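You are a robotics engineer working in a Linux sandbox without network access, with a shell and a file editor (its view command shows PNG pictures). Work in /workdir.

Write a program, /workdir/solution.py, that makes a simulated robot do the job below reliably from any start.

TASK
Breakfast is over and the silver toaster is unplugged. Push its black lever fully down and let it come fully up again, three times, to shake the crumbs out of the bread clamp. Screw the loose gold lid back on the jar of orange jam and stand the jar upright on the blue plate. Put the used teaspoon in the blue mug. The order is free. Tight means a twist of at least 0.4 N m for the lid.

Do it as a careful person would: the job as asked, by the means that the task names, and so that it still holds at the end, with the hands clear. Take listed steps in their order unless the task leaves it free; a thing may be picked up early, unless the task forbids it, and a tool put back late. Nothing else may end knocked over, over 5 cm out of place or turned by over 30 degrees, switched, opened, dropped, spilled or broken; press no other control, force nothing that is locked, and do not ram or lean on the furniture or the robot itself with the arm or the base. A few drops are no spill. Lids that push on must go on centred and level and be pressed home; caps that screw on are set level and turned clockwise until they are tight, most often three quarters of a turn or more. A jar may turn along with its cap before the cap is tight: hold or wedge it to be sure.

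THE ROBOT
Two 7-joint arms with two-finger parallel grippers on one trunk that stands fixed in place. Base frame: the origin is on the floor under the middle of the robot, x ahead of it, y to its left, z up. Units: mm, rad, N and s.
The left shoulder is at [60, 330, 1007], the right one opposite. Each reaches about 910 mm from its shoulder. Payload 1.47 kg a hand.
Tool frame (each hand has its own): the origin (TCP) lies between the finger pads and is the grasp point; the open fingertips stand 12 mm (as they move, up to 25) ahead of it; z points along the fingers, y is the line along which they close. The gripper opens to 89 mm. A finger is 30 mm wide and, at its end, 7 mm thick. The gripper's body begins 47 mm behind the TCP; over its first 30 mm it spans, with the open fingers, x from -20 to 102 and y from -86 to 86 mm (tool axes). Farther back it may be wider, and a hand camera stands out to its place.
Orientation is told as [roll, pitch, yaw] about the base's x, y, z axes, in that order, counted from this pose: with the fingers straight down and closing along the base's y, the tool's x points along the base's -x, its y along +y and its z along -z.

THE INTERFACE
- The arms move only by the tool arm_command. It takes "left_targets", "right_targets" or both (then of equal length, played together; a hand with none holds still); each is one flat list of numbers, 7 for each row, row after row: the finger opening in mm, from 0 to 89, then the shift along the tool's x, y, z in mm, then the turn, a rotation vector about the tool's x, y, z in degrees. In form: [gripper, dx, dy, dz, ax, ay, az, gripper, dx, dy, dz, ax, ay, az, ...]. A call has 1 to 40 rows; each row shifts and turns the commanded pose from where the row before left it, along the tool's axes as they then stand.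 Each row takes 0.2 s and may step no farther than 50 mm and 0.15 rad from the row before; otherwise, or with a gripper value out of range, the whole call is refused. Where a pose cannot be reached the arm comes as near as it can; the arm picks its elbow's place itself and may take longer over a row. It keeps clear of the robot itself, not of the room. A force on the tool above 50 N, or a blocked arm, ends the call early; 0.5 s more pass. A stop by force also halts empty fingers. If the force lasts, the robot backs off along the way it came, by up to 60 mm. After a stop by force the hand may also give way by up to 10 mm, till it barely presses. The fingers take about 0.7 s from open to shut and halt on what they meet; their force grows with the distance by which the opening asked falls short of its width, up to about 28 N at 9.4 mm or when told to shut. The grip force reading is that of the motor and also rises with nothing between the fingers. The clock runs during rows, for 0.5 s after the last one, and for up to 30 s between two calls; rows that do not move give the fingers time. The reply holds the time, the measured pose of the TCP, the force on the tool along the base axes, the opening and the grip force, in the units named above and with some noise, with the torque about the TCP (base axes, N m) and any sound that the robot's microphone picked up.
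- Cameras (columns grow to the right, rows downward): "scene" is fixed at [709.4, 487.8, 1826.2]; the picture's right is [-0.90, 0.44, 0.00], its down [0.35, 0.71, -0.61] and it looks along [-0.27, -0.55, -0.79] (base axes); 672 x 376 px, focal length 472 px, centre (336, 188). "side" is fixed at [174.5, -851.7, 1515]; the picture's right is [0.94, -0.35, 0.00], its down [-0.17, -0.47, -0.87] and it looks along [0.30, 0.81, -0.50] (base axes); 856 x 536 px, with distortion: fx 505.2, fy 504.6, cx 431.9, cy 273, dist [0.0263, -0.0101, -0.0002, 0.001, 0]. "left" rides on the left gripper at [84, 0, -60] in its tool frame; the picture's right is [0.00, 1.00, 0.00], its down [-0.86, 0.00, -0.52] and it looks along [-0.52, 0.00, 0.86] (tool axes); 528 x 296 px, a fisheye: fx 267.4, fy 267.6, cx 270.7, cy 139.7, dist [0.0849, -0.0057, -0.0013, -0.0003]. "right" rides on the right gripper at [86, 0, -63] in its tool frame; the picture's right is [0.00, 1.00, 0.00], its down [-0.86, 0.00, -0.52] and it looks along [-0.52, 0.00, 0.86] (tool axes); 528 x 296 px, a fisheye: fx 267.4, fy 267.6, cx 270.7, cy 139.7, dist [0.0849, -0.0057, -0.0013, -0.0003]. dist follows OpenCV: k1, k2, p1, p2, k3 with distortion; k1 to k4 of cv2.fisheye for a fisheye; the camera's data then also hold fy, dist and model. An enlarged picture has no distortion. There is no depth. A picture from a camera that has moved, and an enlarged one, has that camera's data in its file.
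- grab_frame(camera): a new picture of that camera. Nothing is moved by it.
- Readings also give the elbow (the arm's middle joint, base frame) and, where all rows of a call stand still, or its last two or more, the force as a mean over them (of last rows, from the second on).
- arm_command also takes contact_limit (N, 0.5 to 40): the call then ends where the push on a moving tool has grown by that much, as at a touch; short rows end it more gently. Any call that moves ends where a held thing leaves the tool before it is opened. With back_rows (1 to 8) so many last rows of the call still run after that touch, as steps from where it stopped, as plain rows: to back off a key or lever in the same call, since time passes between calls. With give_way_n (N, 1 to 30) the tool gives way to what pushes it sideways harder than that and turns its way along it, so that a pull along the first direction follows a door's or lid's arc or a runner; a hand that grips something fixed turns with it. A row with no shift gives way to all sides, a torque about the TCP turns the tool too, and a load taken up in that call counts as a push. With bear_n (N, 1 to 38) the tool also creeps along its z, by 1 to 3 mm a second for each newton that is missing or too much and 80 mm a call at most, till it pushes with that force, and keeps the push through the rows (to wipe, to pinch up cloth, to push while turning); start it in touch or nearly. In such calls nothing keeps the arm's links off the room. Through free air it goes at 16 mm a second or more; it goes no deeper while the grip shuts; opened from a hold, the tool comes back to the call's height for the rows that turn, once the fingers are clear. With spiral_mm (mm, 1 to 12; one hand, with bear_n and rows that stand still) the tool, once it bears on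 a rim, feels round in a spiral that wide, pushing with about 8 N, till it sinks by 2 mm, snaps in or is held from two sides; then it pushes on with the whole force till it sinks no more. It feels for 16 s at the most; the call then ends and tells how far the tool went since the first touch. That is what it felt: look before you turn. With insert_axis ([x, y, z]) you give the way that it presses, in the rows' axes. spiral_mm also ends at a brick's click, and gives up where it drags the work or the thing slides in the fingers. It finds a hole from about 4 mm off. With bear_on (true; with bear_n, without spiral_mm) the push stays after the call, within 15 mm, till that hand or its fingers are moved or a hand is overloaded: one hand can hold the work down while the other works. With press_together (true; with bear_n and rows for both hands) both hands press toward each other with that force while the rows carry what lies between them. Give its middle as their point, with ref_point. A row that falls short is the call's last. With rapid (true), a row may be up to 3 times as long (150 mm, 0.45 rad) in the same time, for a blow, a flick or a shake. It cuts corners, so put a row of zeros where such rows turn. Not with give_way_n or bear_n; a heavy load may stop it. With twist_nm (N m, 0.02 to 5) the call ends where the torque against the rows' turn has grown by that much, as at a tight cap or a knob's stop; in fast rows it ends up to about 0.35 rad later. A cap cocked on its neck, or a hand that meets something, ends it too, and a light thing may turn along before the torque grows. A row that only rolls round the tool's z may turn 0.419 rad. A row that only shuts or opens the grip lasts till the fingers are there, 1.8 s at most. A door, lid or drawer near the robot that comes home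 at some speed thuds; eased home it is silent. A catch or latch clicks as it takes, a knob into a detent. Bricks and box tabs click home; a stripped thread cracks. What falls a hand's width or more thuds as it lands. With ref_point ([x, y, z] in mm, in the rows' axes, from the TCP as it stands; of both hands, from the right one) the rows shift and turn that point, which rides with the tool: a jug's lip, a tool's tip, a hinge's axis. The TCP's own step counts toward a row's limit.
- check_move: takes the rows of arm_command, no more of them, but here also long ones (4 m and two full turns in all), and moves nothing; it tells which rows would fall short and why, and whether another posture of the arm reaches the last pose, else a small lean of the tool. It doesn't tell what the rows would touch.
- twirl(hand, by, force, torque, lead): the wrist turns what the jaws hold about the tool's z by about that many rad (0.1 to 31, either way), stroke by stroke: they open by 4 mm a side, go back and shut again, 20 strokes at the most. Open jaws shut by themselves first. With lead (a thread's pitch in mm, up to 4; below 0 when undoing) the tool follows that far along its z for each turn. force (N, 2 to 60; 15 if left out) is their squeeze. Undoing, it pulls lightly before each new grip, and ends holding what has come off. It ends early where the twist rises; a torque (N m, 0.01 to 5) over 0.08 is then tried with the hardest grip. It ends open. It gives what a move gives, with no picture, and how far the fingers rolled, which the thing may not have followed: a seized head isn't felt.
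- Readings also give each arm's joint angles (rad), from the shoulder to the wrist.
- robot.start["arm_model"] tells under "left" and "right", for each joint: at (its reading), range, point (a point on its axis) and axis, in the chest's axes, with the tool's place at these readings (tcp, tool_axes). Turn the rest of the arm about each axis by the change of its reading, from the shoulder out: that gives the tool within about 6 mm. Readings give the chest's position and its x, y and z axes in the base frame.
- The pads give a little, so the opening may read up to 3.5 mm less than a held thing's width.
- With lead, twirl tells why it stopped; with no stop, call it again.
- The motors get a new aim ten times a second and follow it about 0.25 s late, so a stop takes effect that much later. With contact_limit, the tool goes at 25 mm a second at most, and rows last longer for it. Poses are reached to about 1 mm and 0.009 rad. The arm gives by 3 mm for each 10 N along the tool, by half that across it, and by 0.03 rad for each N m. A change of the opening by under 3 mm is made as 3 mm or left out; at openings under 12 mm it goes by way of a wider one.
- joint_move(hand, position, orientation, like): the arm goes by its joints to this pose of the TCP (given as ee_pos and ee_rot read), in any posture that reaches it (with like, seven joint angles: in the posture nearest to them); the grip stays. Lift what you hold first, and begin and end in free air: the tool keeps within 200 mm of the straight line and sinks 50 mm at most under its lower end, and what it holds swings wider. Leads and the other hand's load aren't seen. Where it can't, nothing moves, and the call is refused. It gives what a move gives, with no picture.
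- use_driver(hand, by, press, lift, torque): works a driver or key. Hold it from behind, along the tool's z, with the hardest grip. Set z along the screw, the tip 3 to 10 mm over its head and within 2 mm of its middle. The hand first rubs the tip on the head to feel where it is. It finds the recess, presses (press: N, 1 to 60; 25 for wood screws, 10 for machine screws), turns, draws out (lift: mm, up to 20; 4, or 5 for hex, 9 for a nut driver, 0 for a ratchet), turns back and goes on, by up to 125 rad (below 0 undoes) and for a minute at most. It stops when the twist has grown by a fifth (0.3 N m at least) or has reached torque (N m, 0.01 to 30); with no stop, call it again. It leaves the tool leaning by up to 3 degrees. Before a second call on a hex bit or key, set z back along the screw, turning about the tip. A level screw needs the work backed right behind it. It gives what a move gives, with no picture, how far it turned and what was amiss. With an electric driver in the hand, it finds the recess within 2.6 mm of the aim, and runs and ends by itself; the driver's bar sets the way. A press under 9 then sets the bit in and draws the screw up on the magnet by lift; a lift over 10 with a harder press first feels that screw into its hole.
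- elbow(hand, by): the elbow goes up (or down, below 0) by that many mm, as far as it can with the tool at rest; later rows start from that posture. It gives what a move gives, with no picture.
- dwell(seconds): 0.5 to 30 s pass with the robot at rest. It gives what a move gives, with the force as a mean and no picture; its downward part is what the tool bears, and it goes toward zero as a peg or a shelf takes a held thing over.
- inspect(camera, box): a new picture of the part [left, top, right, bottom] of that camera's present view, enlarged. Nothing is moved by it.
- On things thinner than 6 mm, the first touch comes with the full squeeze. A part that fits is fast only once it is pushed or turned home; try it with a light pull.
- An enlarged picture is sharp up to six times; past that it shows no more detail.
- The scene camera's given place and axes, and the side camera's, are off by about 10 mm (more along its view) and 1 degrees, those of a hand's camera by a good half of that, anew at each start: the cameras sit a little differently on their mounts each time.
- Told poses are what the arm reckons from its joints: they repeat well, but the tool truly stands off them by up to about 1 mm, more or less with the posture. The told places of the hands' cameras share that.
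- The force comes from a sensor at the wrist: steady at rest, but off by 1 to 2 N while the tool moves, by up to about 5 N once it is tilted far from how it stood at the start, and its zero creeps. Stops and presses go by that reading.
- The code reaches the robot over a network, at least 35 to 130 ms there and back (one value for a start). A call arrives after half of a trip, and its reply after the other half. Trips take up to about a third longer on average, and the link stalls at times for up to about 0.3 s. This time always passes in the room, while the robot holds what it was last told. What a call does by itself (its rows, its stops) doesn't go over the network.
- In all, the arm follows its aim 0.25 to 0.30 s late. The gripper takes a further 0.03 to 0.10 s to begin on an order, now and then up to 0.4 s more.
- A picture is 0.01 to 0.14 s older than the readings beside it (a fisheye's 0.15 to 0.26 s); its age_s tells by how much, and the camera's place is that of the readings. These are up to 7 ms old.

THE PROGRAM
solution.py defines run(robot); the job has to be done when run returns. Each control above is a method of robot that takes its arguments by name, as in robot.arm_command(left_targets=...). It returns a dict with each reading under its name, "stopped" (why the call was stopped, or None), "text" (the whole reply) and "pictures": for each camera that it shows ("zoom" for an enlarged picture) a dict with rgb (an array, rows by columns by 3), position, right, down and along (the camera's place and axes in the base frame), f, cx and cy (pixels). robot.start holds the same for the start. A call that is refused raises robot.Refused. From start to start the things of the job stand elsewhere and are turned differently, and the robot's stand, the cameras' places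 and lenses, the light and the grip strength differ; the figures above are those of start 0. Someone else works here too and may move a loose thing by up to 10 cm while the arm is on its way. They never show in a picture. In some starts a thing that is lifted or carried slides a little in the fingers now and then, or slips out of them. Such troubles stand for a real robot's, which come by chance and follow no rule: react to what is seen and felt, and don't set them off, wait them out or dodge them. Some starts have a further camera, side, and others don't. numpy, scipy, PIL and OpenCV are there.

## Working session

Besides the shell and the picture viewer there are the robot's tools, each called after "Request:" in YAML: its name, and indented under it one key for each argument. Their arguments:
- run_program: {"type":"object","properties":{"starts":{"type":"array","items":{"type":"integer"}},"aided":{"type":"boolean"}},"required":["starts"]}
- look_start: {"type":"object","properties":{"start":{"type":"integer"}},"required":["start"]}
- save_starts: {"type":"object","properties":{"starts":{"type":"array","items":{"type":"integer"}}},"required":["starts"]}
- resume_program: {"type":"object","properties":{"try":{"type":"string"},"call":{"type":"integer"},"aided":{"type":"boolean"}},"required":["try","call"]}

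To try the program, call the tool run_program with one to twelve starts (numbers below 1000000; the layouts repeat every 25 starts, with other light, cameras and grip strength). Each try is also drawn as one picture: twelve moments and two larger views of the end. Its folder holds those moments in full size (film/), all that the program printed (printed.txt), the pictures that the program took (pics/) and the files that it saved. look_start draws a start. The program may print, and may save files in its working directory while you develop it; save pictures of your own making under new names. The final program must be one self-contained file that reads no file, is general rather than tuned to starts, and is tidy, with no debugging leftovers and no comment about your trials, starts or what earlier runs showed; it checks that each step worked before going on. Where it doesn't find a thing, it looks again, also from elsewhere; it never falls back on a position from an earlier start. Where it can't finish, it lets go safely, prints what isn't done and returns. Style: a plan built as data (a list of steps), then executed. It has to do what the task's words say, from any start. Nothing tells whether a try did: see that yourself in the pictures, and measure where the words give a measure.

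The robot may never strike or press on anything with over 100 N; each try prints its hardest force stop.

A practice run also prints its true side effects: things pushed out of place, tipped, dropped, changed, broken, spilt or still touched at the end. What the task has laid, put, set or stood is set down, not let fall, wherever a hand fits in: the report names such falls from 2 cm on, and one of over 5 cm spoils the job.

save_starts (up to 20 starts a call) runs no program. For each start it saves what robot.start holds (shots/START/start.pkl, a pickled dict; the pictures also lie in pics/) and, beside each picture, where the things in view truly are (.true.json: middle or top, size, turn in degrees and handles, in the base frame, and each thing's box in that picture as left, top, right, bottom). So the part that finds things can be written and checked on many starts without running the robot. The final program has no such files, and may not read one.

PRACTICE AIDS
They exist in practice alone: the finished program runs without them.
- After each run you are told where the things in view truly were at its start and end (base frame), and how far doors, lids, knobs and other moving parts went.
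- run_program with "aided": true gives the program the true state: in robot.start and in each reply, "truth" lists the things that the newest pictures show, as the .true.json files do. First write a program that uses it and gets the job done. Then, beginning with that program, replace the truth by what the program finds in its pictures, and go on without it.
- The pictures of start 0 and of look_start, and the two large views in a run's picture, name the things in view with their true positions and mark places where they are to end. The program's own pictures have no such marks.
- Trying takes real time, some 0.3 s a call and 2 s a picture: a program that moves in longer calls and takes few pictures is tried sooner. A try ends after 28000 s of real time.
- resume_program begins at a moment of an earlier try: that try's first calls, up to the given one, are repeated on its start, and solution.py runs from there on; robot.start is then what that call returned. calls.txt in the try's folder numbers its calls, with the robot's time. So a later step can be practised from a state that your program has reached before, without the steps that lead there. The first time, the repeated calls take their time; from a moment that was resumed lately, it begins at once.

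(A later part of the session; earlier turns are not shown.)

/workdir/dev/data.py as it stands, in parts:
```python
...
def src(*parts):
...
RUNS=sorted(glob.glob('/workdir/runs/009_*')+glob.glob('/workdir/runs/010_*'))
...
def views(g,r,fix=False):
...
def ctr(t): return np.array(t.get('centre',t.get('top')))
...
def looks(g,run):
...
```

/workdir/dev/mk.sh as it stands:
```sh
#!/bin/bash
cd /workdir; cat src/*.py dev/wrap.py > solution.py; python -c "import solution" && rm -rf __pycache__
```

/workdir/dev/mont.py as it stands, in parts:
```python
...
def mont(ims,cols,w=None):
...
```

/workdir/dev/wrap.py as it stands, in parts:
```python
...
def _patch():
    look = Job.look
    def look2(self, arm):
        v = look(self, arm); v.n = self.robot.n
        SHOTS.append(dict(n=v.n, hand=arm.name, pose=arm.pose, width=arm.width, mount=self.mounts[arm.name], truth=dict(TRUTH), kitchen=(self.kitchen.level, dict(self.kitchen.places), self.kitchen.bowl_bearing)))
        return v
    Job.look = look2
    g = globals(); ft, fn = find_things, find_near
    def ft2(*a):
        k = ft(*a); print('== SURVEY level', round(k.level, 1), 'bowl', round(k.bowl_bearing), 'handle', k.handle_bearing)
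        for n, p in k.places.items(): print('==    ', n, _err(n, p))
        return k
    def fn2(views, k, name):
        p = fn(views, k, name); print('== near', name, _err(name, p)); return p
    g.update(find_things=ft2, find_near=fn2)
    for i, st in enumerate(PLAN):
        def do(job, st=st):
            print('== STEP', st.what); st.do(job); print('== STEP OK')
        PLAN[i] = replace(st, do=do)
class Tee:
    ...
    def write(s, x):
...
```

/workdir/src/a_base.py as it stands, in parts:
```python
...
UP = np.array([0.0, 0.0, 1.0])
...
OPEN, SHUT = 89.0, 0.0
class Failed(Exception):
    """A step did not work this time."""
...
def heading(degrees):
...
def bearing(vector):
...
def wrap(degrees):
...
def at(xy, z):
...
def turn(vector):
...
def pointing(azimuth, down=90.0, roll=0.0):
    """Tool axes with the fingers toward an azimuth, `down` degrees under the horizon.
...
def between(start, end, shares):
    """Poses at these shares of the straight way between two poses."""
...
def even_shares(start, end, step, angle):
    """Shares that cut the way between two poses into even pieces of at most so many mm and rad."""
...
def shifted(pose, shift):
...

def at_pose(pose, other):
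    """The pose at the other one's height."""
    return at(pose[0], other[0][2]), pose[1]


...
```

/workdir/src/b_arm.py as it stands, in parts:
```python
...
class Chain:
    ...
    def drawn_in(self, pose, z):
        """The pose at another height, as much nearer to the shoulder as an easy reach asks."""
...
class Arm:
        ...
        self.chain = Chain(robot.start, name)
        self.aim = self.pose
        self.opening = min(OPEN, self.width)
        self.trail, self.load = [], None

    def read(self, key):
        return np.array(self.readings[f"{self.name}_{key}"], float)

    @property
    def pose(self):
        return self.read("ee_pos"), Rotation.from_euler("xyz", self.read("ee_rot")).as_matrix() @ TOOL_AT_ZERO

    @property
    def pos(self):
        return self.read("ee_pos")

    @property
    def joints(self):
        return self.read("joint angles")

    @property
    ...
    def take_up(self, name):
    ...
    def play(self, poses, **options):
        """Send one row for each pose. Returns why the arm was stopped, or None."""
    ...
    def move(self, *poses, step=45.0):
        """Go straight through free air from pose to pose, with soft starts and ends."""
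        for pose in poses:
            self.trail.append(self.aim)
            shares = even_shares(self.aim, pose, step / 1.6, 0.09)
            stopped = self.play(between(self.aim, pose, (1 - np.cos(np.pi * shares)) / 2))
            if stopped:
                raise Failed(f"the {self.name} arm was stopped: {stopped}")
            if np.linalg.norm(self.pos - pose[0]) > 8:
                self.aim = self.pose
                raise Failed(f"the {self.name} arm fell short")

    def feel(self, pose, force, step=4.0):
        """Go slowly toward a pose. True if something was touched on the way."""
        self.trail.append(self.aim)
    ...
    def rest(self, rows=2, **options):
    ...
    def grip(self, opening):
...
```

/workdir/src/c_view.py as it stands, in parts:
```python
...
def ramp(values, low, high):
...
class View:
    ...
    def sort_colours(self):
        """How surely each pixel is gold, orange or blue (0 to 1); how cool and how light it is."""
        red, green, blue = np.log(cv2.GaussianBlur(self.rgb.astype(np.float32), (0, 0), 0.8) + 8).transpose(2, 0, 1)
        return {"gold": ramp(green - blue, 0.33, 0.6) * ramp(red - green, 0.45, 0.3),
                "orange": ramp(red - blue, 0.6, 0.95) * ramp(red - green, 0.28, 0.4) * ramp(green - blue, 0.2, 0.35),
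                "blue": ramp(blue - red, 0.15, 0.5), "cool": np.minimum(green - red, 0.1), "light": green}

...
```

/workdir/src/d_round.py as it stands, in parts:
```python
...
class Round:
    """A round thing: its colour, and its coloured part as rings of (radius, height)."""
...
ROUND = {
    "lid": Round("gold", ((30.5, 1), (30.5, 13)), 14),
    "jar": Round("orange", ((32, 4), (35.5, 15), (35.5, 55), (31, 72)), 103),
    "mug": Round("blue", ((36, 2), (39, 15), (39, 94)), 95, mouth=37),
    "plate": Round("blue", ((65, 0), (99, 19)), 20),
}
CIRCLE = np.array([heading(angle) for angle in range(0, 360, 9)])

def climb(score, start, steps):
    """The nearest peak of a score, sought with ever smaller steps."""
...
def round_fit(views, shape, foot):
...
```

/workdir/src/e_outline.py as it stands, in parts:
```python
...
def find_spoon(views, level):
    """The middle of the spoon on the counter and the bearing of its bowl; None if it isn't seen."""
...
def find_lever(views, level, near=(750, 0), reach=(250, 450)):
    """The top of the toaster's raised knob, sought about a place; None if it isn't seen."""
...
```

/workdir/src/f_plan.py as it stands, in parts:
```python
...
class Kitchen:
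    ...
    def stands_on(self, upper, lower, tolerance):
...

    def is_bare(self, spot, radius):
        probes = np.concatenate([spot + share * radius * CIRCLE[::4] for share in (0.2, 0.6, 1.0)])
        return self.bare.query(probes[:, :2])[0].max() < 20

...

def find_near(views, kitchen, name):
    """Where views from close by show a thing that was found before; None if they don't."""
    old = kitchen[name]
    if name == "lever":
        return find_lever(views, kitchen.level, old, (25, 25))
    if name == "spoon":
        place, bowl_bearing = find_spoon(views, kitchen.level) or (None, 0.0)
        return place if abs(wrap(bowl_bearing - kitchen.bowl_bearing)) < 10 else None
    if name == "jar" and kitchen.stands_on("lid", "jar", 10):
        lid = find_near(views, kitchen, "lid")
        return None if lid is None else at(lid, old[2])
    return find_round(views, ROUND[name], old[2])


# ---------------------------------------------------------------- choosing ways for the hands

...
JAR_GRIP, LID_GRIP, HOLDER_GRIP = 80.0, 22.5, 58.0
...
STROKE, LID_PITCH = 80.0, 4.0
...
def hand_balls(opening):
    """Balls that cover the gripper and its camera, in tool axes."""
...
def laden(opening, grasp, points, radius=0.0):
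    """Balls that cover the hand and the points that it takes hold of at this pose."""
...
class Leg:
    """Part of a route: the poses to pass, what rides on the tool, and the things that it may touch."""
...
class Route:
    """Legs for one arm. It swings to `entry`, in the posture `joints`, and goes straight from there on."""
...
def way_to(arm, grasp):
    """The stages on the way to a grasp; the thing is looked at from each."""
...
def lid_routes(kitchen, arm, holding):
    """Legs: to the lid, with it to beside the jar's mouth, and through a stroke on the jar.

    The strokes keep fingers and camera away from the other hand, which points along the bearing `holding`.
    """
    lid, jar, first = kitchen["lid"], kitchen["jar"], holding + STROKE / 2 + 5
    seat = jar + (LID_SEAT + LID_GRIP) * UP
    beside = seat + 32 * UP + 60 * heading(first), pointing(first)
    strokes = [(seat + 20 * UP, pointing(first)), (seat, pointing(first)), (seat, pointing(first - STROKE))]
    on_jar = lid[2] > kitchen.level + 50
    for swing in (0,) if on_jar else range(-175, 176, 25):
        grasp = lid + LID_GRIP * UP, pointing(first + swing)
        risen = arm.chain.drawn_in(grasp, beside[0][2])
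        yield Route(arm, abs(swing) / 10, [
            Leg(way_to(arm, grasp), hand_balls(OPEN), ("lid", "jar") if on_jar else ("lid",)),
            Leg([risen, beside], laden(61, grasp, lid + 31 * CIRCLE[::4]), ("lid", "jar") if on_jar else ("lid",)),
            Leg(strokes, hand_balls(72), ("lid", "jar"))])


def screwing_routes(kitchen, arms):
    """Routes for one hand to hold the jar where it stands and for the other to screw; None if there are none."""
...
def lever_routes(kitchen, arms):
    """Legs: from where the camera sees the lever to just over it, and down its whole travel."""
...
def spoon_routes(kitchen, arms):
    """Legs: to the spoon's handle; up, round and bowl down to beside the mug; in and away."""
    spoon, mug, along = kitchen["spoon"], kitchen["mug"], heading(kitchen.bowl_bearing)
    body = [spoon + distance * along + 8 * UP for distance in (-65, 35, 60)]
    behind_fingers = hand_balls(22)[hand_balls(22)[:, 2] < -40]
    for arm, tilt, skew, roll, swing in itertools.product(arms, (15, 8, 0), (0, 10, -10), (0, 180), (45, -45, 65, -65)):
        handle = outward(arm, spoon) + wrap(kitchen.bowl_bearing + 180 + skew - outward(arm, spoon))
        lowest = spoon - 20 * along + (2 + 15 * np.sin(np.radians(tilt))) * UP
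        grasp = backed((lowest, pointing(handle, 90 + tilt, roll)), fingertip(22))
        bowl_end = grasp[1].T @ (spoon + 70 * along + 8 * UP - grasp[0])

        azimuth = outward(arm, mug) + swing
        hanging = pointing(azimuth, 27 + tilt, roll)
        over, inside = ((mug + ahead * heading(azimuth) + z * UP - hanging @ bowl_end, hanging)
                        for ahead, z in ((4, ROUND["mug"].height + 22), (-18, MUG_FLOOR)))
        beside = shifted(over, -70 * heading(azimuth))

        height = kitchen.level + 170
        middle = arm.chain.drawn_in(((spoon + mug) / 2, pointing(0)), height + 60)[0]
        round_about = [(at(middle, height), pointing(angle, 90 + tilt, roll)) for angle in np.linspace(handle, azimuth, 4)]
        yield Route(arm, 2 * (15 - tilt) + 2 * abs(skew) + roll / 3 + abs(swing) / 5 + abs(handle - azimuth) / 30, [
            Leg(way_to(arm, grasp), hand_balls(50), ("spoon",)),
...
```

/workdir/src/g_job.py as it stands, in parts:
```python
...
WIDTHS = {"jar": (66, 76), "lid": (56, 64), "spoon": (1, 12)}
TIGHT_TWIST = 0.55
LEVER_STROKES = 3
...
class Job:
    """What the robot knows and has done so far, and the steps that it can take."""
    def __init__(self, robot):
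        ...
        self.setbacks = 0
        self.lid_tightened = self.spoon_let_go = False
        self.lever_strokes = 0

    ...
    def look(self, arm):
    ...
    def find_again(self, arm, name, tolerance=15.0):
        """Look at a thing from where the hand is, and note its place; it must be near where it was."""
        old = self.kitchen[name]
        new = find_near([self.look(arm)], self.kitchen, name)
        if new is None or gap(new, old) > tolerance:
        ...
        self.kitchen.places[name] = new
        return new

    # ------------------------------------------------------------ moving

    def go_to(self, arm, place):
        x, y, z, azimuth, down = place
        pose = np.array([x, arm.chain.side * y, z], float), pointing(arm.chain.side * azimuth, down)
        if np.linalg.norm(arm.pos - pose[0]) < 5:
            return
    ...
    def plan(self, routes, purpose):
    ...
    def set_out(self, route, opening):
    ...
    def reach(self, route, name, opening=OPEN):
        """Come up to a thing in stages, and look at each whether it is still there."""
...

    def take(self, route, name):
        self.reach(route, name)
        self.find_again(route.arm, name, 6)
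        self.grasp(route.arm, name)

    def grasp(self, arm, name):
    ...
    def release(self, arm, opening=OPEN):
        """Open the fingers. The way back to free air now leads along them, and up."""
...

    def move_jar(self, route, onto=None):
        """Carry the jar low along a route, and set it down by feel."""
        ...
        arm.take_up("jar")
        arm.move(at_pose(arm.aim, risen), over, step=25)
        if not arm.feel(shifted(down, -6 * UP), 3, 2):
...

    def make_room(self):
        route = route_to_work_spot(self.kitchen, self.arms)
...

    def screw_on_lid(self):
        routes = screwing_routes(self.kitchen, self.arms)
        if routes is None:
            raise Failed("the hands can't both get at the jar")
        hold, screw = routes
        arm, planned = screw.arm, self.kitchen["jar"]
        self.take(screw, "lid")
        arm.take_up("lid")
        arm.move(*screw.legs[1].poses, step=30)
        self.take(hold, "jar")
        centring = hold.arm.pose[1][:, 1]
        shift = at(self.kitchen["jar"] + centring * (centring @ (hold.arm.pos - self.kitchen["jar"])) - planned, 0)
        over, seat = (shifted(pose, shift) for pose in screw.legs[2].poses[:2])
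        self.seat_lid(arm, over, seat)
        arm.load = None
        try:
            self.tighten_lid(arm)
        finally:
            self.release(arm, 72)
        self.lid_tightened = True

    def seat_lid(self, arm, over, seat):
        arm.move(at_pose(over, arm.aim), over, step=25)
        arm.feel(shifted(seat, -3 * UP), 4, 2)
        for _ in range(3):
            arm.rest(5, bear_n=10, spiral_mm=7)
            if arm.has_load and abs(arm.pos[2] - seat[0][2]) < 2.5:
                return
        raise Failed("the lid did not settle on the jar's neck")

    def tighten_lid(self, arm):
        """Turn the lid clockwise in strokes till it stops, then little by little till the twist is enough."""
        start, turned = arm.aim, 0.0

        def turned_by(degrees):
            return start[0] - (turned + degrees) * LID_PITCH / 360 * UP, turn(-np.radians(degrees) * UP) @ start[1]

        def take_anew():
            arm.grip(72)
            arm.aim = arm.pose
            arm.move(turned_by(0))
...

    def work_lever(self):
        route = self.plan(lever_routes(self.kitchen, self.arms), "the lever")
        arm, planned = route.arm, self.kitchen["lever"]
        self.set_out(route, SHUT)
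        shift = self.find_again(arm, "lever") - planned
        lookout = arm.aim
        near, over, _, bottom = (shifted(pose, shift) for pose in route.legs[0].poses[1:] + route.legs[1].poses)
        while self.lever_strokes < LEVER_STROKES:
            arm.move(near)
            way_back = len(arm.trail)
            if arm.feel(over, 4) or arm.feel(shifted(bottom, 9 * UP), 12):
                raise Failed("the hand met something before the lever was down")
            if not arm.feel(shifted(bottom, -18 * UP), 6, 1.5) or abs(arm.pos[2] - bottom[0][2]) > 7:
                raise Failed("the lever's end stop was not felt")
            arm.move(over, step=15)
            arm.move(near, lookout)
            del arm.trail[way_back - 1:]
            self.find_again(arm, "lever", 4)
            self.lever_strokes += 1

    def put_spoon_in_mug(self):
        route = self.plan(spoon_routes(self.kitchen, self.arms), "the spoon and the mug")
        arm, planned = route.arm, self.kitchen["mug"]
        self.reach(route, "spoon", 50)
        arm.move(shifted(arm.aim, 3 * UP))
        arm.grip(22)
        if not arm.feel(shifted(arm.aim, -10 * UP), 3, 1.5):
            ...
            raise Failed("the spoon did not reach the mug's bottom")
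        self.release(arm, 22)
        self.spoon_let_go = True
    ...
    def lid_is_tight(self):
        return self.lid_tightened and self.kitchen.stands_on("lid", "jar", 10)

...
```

View /workdir/dev/m.png

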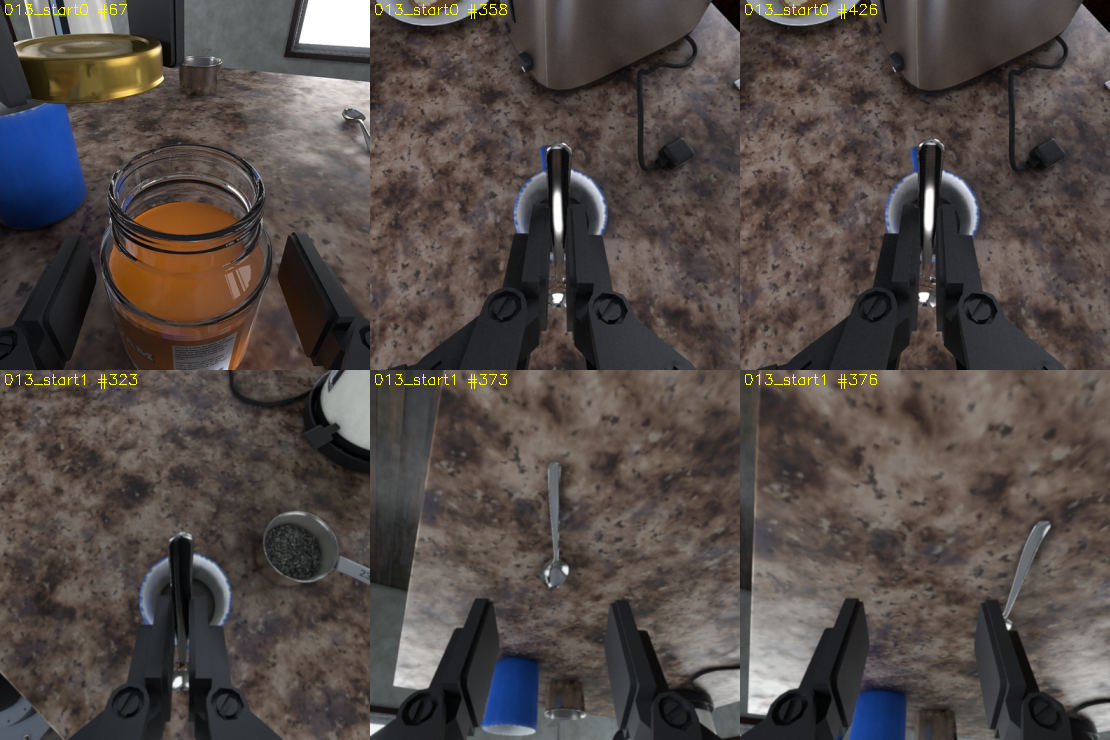

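```bash
cd /workdir && grep -A14 "STEP push" runs/013_start0/log.txt | sed -E 's/\| (right|left) joints allow[^]]*\]//' | cut -c1-330 | tail -10; grep -B2 -A3 "spiral" runs/013_start0/log.txt | sed -E 's/\| (right|left) joints allow[^]]*\]//' | cut -c1-200; cat > dev/t_jar.py <<'E'
from data import *
from scipy import optimize
g=src(*'abcdef'); Round=g['Round']; at=g['at']
cases=[]
for r in RUNS:
    V,z,T=views(g,r); c=ctr(T['apricot jam jar'])
    cases.append(('sv',[v for k,v in V.items() if 'sv' in k],at(c,915)))
    if 'rjar' in V: cases.append(('top',[V['rjar']],at(ctr(V['rjar'].shot['truth']['apricot jam jar']),915)))
for run,ns in (('012',(93,96,99,174,177,180)),('013_start0',(61,64,67)),('013_start1',(114,117,120,47,50,53))):
    L=looks(g,run)
    for n in ns:
        v=L[n](); cases.append((f'{run[-2:]}#{n}',[v],at(ctr(v.shot['truth']['apricot jam jar']),915)))
def errs(shape):
    out=[]
    for n,V,c in cases:
        xy,f=g['climb'](lambda xy:g['round_fit'](V,shape,at(xy,915)),c[:2],(3,1.5,0.7,0.3)); e=xy-c[:2]
        if len(V)==1:
            u=(c-V[0].origin)[:2]; u/=np.linalg.norm(u); e=np.array([e@u,e@[-u[1],u[0]]])
        out.append([*e,f])
    return np.array(out)
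if __name__=='__main__':
  for rings in [g['ROUND']['jar'].rings,((34,4),(36.5,12),(36.5,55),(31,68)),((35,5),(37,10),(37,55),(32,66)),((35,6),(36.5,10),(36.5,54),(33,64)),((35,5),(37,8),(37,52),(32,62))]:
    E=errs(Round('orange',rings,103)); print(rings)
    for k in('sv','top'):
        e=E[[c[0]==k for c in cases]]; print('  ',k,e.mean(0),e.std(0))
    print('  ',' '.join(f'{c[0]}:{e[0]:.1f},{e[1]:.1f}' for c,e in zip(cases,E) if '#' in c[0]))
E
cd dev; python t_jar.py
```

```text
#272 inspect left
== near lever [762.4, 70.0, 1076.9] err [0.4, 0.0]
#273 512s arm l 4  p[718.4, 70.2, 1144.9] F[0.8, 0.2, -0.2] T[-0.01, 0.09, -0.06] w0.0  
#274 515s arm l 10 {'contact_limit': 4} p[746.7, 70.1, 1117.3] F[0.7, 0.2, 0.0] T[-0.01, 0.09, -0.04] w0.0  
#275 520s arm l 22 {'contact_limit': 12} p[746.3, 69.7, 1034.5] F[1.4, 0.6, 3.2] T[-0.02, 0.04, -0.06] w0.0  
#276 523s arm l 18 {'contact_limit': 6} p[746.1, 69.6, 1022.8] F[0.7, 0.0, 3.5] T[0.01, 0.03, -0.03] w0.0 STOP stopped in row 14 (left hand): the force on the tool changed by as much as was asked; the commanded pose now lies on the row's line, as far along as the tool got  stopped in row 14 (left hand): the force on the tool cha
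#277 526s arm l 11  p[747.3, 69.9, 1114.9] F[0.7, 0.0, 0.0] T[0.0, 0.11, -0.02] w0.0  
#278 527s arm l 2  p[718.9, 69.9, 1143.7] F[0.8, 0.1, 0.1] T[0.0, 0.11, -0.04] w0.0  
#279 529s arm l 4  p[639.4, 69.1, 1221.9] F[1.0, -0.1, -0.3] T[0.02, 0.11, -0.02] w0.0  
#280 530s arm l 1  p[639.8, 69.4, 1221.8] F[0.9, 0.1, -0.1] T[0.0, 0.11, -0.04] w0.0  
#140 274s arm r 1  p[550.1, -108.2, 1053.8] F[-0.2, 0.1, 0.2] T[-0.01, -0.03, 0.01] w61.1  
#141 276s arm r 12 {'contact_limit': 4} p[550.5, -108.5, 1039.9] F[-0.3, -0.5, 0.8] T[0.02, -0.04, 0.02] w61.1 STOP stopped in row 10 (right hand): the force on the tool changed by as much as was aske
#142 279s arm r 5 {'bear_n': 10, 'spiral_mm': 7} p[549.7, -106.7, 1032.8] F[0.5, 0.1, 0.8] T[-0.03, 0.0, 0.01] w60.9 STOP stopped in row 5 (right hand): it sank and bears again, or is held from two si
#143 283s arm r 16 {'twist_nm': 0.2} p[550.2, -106.4, 1031.8] F[1.2, 1.2, 2.8] T[0.02, 0.11, 0.06] w60.9  
#144 284s arm r 1  p[549.9, -107.0, 1031.0] F[-0.3, -0.1, -0.1] T[0.03, -0.04, 0.02] w72.0  
#145 288s arm r 16  p[549.7, -106.9, 1032.4] F[-0.2, -0.1, -0.3] T[0.02, -0.02, 0.01] w72.0  
((32, 4), (35.5, 15), (35.5, 55), (31, 72))
   sv [-2.62 -0.32  0.61] [0.85 0.91 0.04]
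   top [-1.4   0.17  0.63] [0.73 0.92 0.02]
   12#93:-1.8,-2.1 12#96:-1.6,-1.7 12#99:1.6,-1.0 12#174:-2.3,-1.5 12#177:-2.6,-0.5 12#180:-0.1,-0.3 t0#61:-3.0,-2.3 t0#64:-2.0,-1.6 t0#67:-0.2,-1.2 t1#114:-3.9,-0.1 t1#117:-2.3,-0.1 t1#120:3.7,-1.7 t1#47:2.4,1.1 t1#50:-0.7,1.3 t1#53:-1.4,1.3
((34, 4), (36.5, 12), (36.5, 55), (31, 68))
   sv [-0.99 -0.25  0.61] [0.95 0.59 0.05]
   top [-0.38  0.33  0.61] [1.35 1.28 0.02]
   12#93:0.1,-1.7 12#96:0.5,-1.4 12#99:3.5,-1.2 12#174:-0.5,-1.1 12#177:-0.3,-0.7 12#180:2.2,-0.5 t0#61:-0.3,-2.3 t0#64:-0.1,-1.9 t0#67:2.0,-1.6 t1#114:-1.2,-0.3 t1#117:0.1,-0.3 t1#120:7.3,-1.7 t1#47:3.6,1.2 t1#50:-0.1,2.0 t1#53:-2.1,1.0
((35, 5), (37, 10), (37, 55), (32, 66))
   sv [-0.58 -0.07  0.6 ] [0.87 0.62 0.05]
   top [-0.43  0.84  0.6 ] [1.64 1.33 0.01]
   12#93:0.7,-1.8 12#96:1.3,-1.6 12#99:5.2,-1.8 12#174:0.2,-1.4 12#177:0.7,-0.9 12#180:3.0,-0.5 t0#61:-0.1,-1.9 t0#64:1.1,-2.0 t0#67:3.4,-2.1 t1#114:-0.8,-0.2 t1#117:0.8,-0.1 t1#120:8.7,-1.5 t1#47:4.0,2.1 t1#50:0.6,2.0 t1#53:-1.4,1.0
((35, 6), (36.5, 10), (36.5, 54), (33, 64))
   sv [-0.53 -0.12  0.61] [0.89 0.55 0.05]
   top [-0.31  0.02  0.62] [1.05 1.19 0.02]
   12#93:0.2,-1.4 12#96:1.1,-1.3 12#99:3.7,-0.8 12#174:-0.2,-1.5 12#177:0.5,-0.5 12#180:2.3,-0.2 t0#61:-0.5,-1.8 t0#64:0.8,-1.4 t0#67:2.3,-1.3 t1#114:-1.2,-0.3 t1#117:0.1,-0.4 t1#120:7.2,-1.8 t1#47:3.3,1.7 t1#50:0.0,1.7 t1#53:1.1,1.3
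((35, 5), (37, 8), (37, 52), (32, 62))
   sv [ 0.6  -0.    0.59] [0.94 0.68 0.04]
   top [0.38 0.18 0.62] [1.41 1.31 0.01]
   12#93:1.4,-0.6 12#96:2.9,-1.6 12#99:5.2,-0.6 12#174:1.1,-0.2 12#177:2.2,-0.6 12#180:4.2,0.3 t0#61:0.4,-0.9 t0#64:2.5,-1.8 t0#67:4.8,-0.9 t1#114:-0.1,-1.0 t1#117:2.1,-1.0 t1#120:7.6,-1.7 t1#47:3.6,1.5 t1#50:2.4,1.9 t1#53:2.1,1.0
```

```bash
cd /workdir && python - <<'E'
def sub(f,a,b):
    s=open(f).read(); assert a in s,(f,a); open(f,'w').write(s.replace(a,b))
sub('src/d_round.py',"((32, 4), (35.5, 15), (35.5, 55), (31, 72))","((35, 6), (36.5, 10), (36.5, 54), (33, 64))")
sub('src/d_round.py',"CIRCLE =",'MUG_FROM_ABOVE = replace(ROUND["mug"], colour="pale", mouth=0.0)\nCIRCLE =')
sub('src/c_view.py','''        return {"gold"''','''        cool = np.minimum(green - red, 0.1)
        return {"gold"''')
sub('src/c_view.py','''"cool": np.minimum(green - red, 0.1), "light": green}''','''"pale": ramp(cool - np.median(cool), 0.05, 0.14),
                "cool": cool, "light": green}''')
sub('src/c_view.py',"is gold, orange or blue (0 to 1)","is gold, orange, blue or not the counter's brown (0 to 1)")
E
cat > dev/t_mug.py <<'E'
from data import *
g=src(*'abcdef'); at=g['at']; ims=[]
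cs=[]
for run,ns in (('013_start0',(358,426)),('013_start1',(323,))):
    L=looks(g,run)
    for n in ns: cs.append(L[n]())
for r in RUNS:
    V,z,T=views(g,r)
    if 'rmug' in V: cs.append(V['rmug'])
for v in cs:
    c=at(ctr(v.shot['truth']['mug blue_top']),915); t=time.time(); p=g['find_round']([v],g['MUG_FROM_ABOVE'],915)
    print(None if p is None else (p-c)[:2],round(g['round_fit']([v],g['MUG_FROM_ABOVE'],c),2),[round(g['round_fit']([v],g['MUG_FROM_ABOVE'],c+d),2) for d in([30,0,0],[0,30,0],[-60,0,0],[0,-80,0])],round(time.time()-t,1))
    ims.append(cv2.resize(np.dstack([(v.colours['pale']*255*(0.5+0.5*v.clear)).astype(np.uint8)]*3),None,fx=.5,fy=.5))
cv2.imwrite('m.png',mont(ims,6))
E
cd dev; python t_mug.py
```

```text
[0.34 3.27] 0.5 [np.float64(0.15), np.float64(0.33), np.float64(-0.07), np.float64(-0.0)] 0.0
[0.76 3.16] 0.5 [np.float64(0.17), np.float64(0.28), np.float64(-0.07), np.float64(-0.0)] 0.0
[15.43 11.32] 0.44 [np.float64(0.26), np.float64(0.16), np.float64(0.02), np.float64(0.0)] 0.0
[0.58 0.34] 0.68 [np.float64(0.24), np.float64(0.2), np.float64(-0.04), np.float64(-0.17)] 0.1
[-1.53  1.36] 0.68 [np.float64(0.2), np.float64(0.3), np.float64(-0.08), np.float64(-0.16)] 0.1
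[ 0.68 -0.28] 0.67 [np.float64(0.28), np.float64(0.16), np.float64(-0.05), np.float64(-0.29)] 0.1
[1.45 0.43] 0.66 [np.float64(0.23), np.float64(0.16), np.float64(-0.01), np.float64(-0.3)] 0.0
[2.05 0.63] 0.61 [np.float64(0.2), np.float64(0.18), np.float64(-0.09), np.float64(-0.11)] 0.1
[-0.8   0.31] 0.75 [np.float64(0.26), np.float64(0.3), np.float64(-0.09), np.float64(-0.17)] 0.0
[ 2.1  -1.96] 0.53 [np.float64(0.27), np.float64(0.21), np.float64(-0.04), np.float64(-0.19)] 0.0
[ 0.01 -0.97] 0.68 [np.float64(0.34), np.float64(0.2), np.float64(-0.06), np.float64(-0.21)] 0.0
[0.82 0.19] 0.71 [np.float64(0.26), np.float64(0.23), np.float64(-0.02), np.float64(-0.16)] 0.0
[0.04 1.06] 0.69 [np.float64(0.27), np.float64(0.15), np.float64(-0.08), np.float64(-0.16)] 0.0
[-0.35 -2.  ] 0.67 [np.float64(0.23), np.float64(0.22), np.float64(-0.02), np.float64(-0.22)] 0.0
[ 0.77 -0.07] 0.55 [np.float64(0.12), np.float64(0.11), np.float64(-0.0), np.float64(-0.14)] 0.0
[1.18 0.8 ] 0.61 [np.float64(0.24), np.float64(0.13), np.float64(-0.04), np.float64(-0.07)] 0.0
```

View /workdir/dev/m.png

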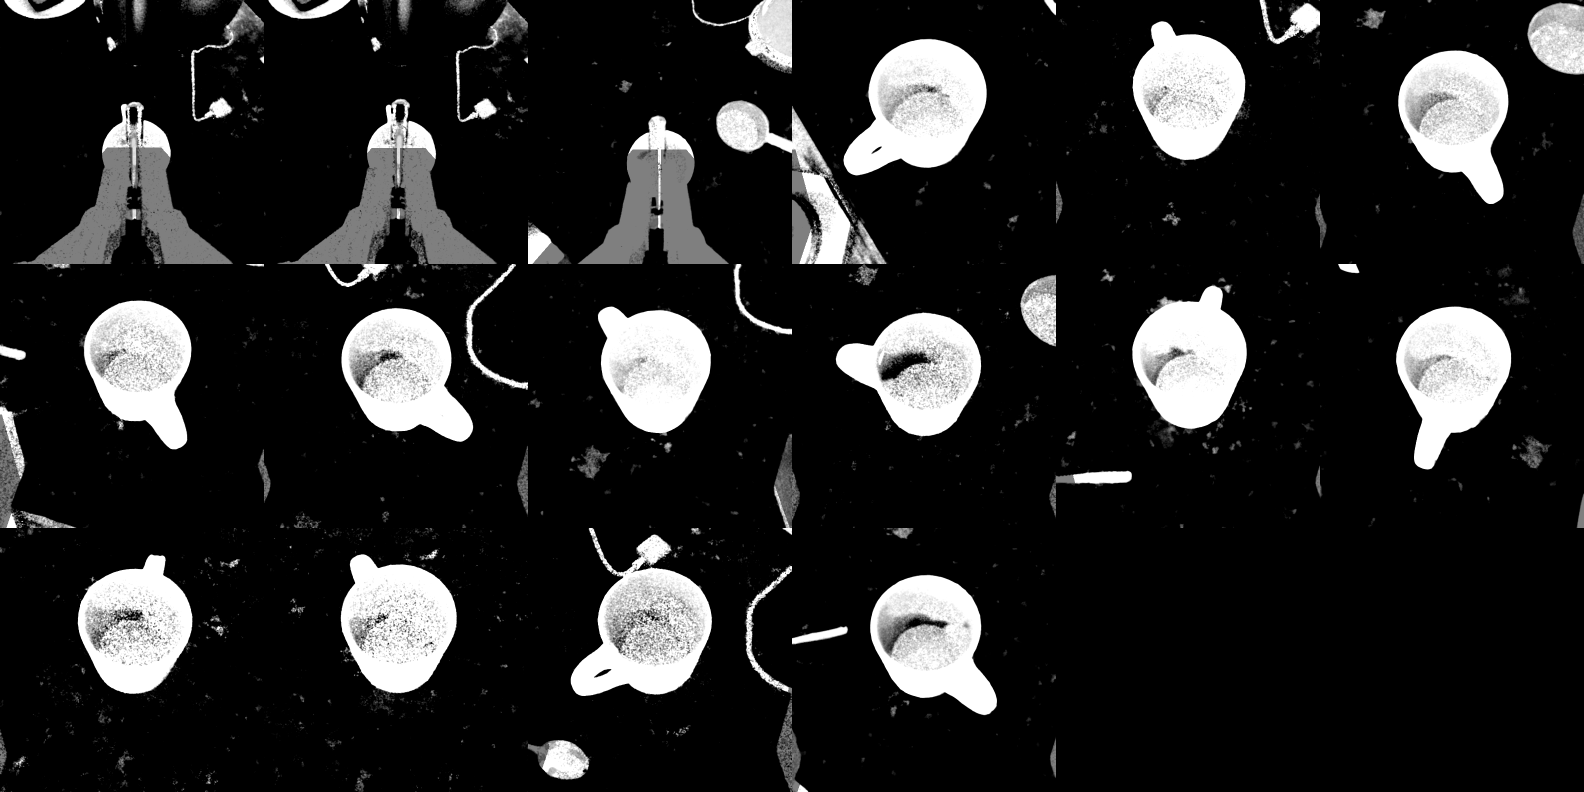

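```bash
cd /workdir && python - <<'E'
def sub(f,a,b):
    s=open(f).read(); assert a in s,(f,a); open(f,'w').write(s.replace(a,b))
sub('src/b_arm.py','''            self.trail.append(self.aim)
            shares = even_shares(self.aim, pose, step / 1.6, 0.09)
            stopped = self.play(between(self.aim, pose, (1 - np.cos(np.pi * shares)) / 2))
            if stopped:
                raise Failed(f"the {self.name} arm was stopped: {stopped}")
            if np.linalg.norm(self.pos - pose[0]) > 8:
                self.aim = self.pose
                raise Failed(f"the {self.name} arm fell short")
''','''            self.trail.append(self.aim)
            for tolerance in (3, 8):
                shares = even_shares(self.aim, pose, step / 1.6, 0.09)
                if stopped := self.play(between(self.aim, pose, (1 - np.cos(np.pi * shares)) / 2)):
                    raise Failed(f"the {self.name} arm was stopped: {stopped}")
                if np.linalg.norm(self.pos - pose[0]) < tolerance:
                    break
                self.aim = self.pose
            else:
                raise Failed(f"the {self.name} arm fell short")
''')
f='src/f_plan.py'
s=open(f).read(); a=s.index('def find_near'); b=s.index('# ---------------------------------------------------------------- choosing')
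s=s[:a]+'''def find_near(view, kitchen, name):
    """Where a view from close by shows a thing that was found before; None if it doesn't."""
    old = kitchen[name]
    if name == "lever":
        return find_lever([view], kitchen.level, old, (25, 25))
    if name == "spoon":
        place, bowl_bearing = find_spoon([view], kitchen.level) or (None, 0.0)
        return place if abs(wrap(bowl_bearing - kitchen.bowl_bearing)) < 10 else None
    xy, fit = climb(lambda xy: round_fit([view], CLOSE_UP[name], at(xy, old[2])), old[:2], (6, 3, 1.5, 0.7, 0.3))
    return at(xy, old[2]) if fit > 0.35 else None


'''+s[b:]
s=s.replace("beside = shifted(over, -70 * heading(azimuth))","beside = shifted(over, -125 * heading(azimuth))")
open(f,'w').write(s)
sub('src/d_round.py','MUG_FROM_ABOVE = replace(ROUND["mug"], colour="pale", mouth=0.0)','CLOSE_UP = {**ROUND, "mug": replace(ROUND["mug"], colour="pale", mouth=0.0)}')
f='src/g_job.py'
sub(f,"find_near([self.look(arm)], self.kitchen, name)","find_near(self.look(arm), self.kitchen, name)")
sub(f,'''        return new

''','''        return new

    def see_in_place(self, arm, name):
        """From so close that only part of a round thing shows: check that it is still in its place."""
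        if round_fit([self.look(arm)], CLOSE_UP[name], self.kitchen[name]) < 0.25:
            raise Failed(f"the {name} has left its place")

''')
sub(f,'''    def take(self, route, name):
        self.reach(route, name)
        self.find_again(route.arm, name, 6)
        self.grasp(route.arm, name)
''','''    def take(self, route, name, seen_by=None):
        self.reach(route, seen_by or name)
        self.see_in_place(route.arm, seen_by or name)
        self.grasp(route.arm, name)
''')
s=open(f).read(); a=s.index('    def move_jar'); b=s.index('    def make_room')
s=s[:a]+'''    def move_jar(self, route):
        """Carry the jar low along a route, and set it down by feel."""
        arm, (risen, over, down) = route.arm, route.legs[1].poses
        self.take(route, "jar", "lid" if self.kitchen.lid_on_jar else "jar")
        arm.take_up("jar")
        arm.move(level_with(arm.aim, risen), over, step=25)
        if not arm.feel(shifted(down, -6 * UP), 3, 2):
            raise Failed("the jar found nothing to stand on")
        self.release(arm)

'''+s[b:]
a=s.index('    def screw_on_lid'); b=s.index('    def work_lever')
s=s[:a]+'''    def screw_on_lid(self):
        """One hand holds the jar on the counter; the other sets the lid on it and turns it."""
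        routes = screwing_routes(self.kitchen, self.arms)
        if routes is None:
            raise Failed("the hands can't both get at the jar")
        hold, screw = routes
        arm, holder = screw.arm, hold.arm
        if self.kitchen.lid_on_jar:
            self.take(hold, "jar")
            self.take(screw, "lid")
        else:
            self.take(screw, "lid")
            arm.take_up("lid")
            arm.move(*screw.legs[1].poses, step=30)
            self.take(hold, "jar")
            self.lid_turned = 0.0
        try:
            if self.lid_turned < 20:
                jar, closing = self.kitchen["jar"], holder.pose[1][:, 1]
                neck = jar + closing * (closing @ (holder.pos - jar))
                self.seat_lid(arm, level_with((neck, arm.aim[1]), screw.legs[2].poses[1]))
            arm.load = None
            self.tighten_lid(arm)
        finally:
            if not arm.load:
                self.release(arm, 72)

    def seat_lid(self, arm, seat):
        """Lower the lid on the neck; where it stays on the rim, feel round till it sinks."""
        over = shifted(seat, 20 * UP)
        arm.move(*([level_with(over, arm.aim)] if arm.load else [level_with(arm.aim, over)]), over, step=25)
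        sinking = arm.feel(shifted(seat, -6 * UP), 4, 2)
        for _ in range(3):
            if sinking and arm.pos[2] > seat[0][2] + 2.5:
                sinking = arm.rest(5, bear_n=10, spiral_mm=7)
        if not sinking or abs(arm.pos[2] - seat[0][2]) > 2.5 or arm.width < WIDTHS["lid"][0]:
            raise Failed("the lid did not settle on the jar's neck")

    def tighten_lid(self, arm):
        """Turn the lid clockwise in strokes till it stops, then little by little till the twist is enough."""
        start, before = arm.aim, self.lid_turned

        def turned_by(degrees):
            sunk = (self.lid_turned - before + degrees) * LID_PITCH / 360
            return start[0] - sunk * UP, turn(-np.radians(degrees) * UP) @ start[1]

        snug = False
        while not snug:
            if self.lid_turned - before > 720:
                raise Failed("the lid turns without getting tight")
            snug = arm.play([turned_by(degrees) for degrees in np.arange(5, STROKE + 1, 5)], twist_nm=0.2)
            self.lid_turned += wrap(bearing(start[1][:, 0]) - bearing(arm.pose[1][:, 0]))
            arm.grip(72)
            arm.move(turned_by(0))
            arm.rest(2)
            unloaded = arm.read("ft_torque")[2]
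            self.grasp(arm, "lid")
        if self.lid_turned < 150:
            raise Failed("the lid stops too early")
        for degrees in np.arange(1.5, STROKE / 2, 1.5):
            arm.play([turned_by(degrees)] * 3)
            if arm.read("ft_torque")[2] - unloaded > TIGHT_TWIST:
                self.lid_tightened = True
                return
        raise Failed("the lid's twist stays too low")

'''+s[b:]
a=s.index('    def work_lever'); b=s.index('    def put_spoon')
s=s[:a]+'''    def work_lever(self):
        """Push the lever to its end stop, go up with it, and see that it is back at the top."""
        route = self.plan(lever_routes(self.kitchen, self.arms), "the lever")
        arm, planned = route.arm, self.kitchen["lever"]
        self.set_out(route, SHUT)
        shift = self.find_again(arm, "lever") - planned
        lookout, way_back = arm.aim, list(arm.trail)
        near, over, _, bottom = (shifted(pose, shift) for pose in route.legs[0].poses[1:] + route.legs[1].poses)
        while self.lever_strokes < LEVER_STROKES:
            arm.move(near)
            unloaded = arm.read("force")[2]
            if arm.feel(over, 4) or arm.feel(bottom, 12):
                raise Failed("the hand met something before the lever was down")
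            for depth in range(3, 19, 3):
                arm.play([shifted(bottom, -depth * UP)])
                if arm.read("force")[2] - unloaded > 8:
                    break
            if abs(arm.pos[2] - bottom[0][2]) > 7:
                raise Failed("the lever's end stop was not felt")
            arm.move(over, step=15)
            arm.move(near, lookout)
            arm.trail = list(way_back)
            self.find_again(arm, "lever", 4)
            self.lever_strokes += 1

'''+s[b:]
s=s.replace("at_pose(","level_with(").replace('''        self.release(arm, 22)''','''        self.see_in_place(arm, "mug")
        self.release(arm, 22)''').replace("self.lever_strokes = 0","self.lid_turned = self.lever_strokes = 0")
s=s.replace('''self.kitchen.stands_on("lid", "jar", 10)''','self.kitchen.lid_on_jar')
open(f,'w').write(s)
sub('src/a_base.py',"def at_pose","def level_with")
f='src/f_plan.py'
sub(f,'''    def is_bare(self''','''    @property
    def lid_on_jar(self):
        return self.stands_on("lid", "jar", 30)

    def is_bare(self''')
sub(f,'''    on_jar = lid[2] > kitchen.level + 50
    for swing in (0,) if on_jar else range(-175, 176, 25):
        grasp = lid + LID_GRIP * UP, pointing(first + swing)
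        risen = arm.chain.drawn_in(grasp, beside[0][2])
        yield Route(arm, abs(swing) / 10, [
            Leg(way_to(arm, grasp), hand_balls(OPEN), ("lid", "jar") if on_jar else ("lid",)),
            Leg([risen, beside], laden(61, grasp, lid + 31 * CIRCLE[::4]), ("lid", "jar") if on_jar else ("lid",)),
''','''    swings, meets = ((0,), ("lid", "jar")) if kitchen.lid_on_jar else (range(-175, 176, 25), ("lid",))
    for swing in swings:
        grasp = lid + LID_GRIP * UP, pointing(first + swing)
        risen = arm.chain.drawn_in(grasp, beside[0][2])
        yield Route(arm, abs(swing) / 10, [
            Leg(way_to(arm, grasp), hand_balls(OPEN), meets),
            Leg([risen, beside], laden(61, grasp, lid + 31 * CIRCLE[::4]), meets),
''')
f='dev/wrap.py'
sub(f,"    Job.look = look2\n","""    Job.look = look2
    sip = Job.see_in_place
    def sip2(self, arm, name):
        try: sip(self, arm, name)
        finally: print('== inplace', name, round(round_fit([self.last], CLOSE_UP[name], self.kitchen[name]), 2))
    Job.see_in_place = sip2
""")
sub(f,"v.n = self.robot.n","v.n = self.robot.n; self.last = v")
E
python dev/t_plan.py 0 | grep NONE; dev/mk.sh
```

```text
(no output)
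```

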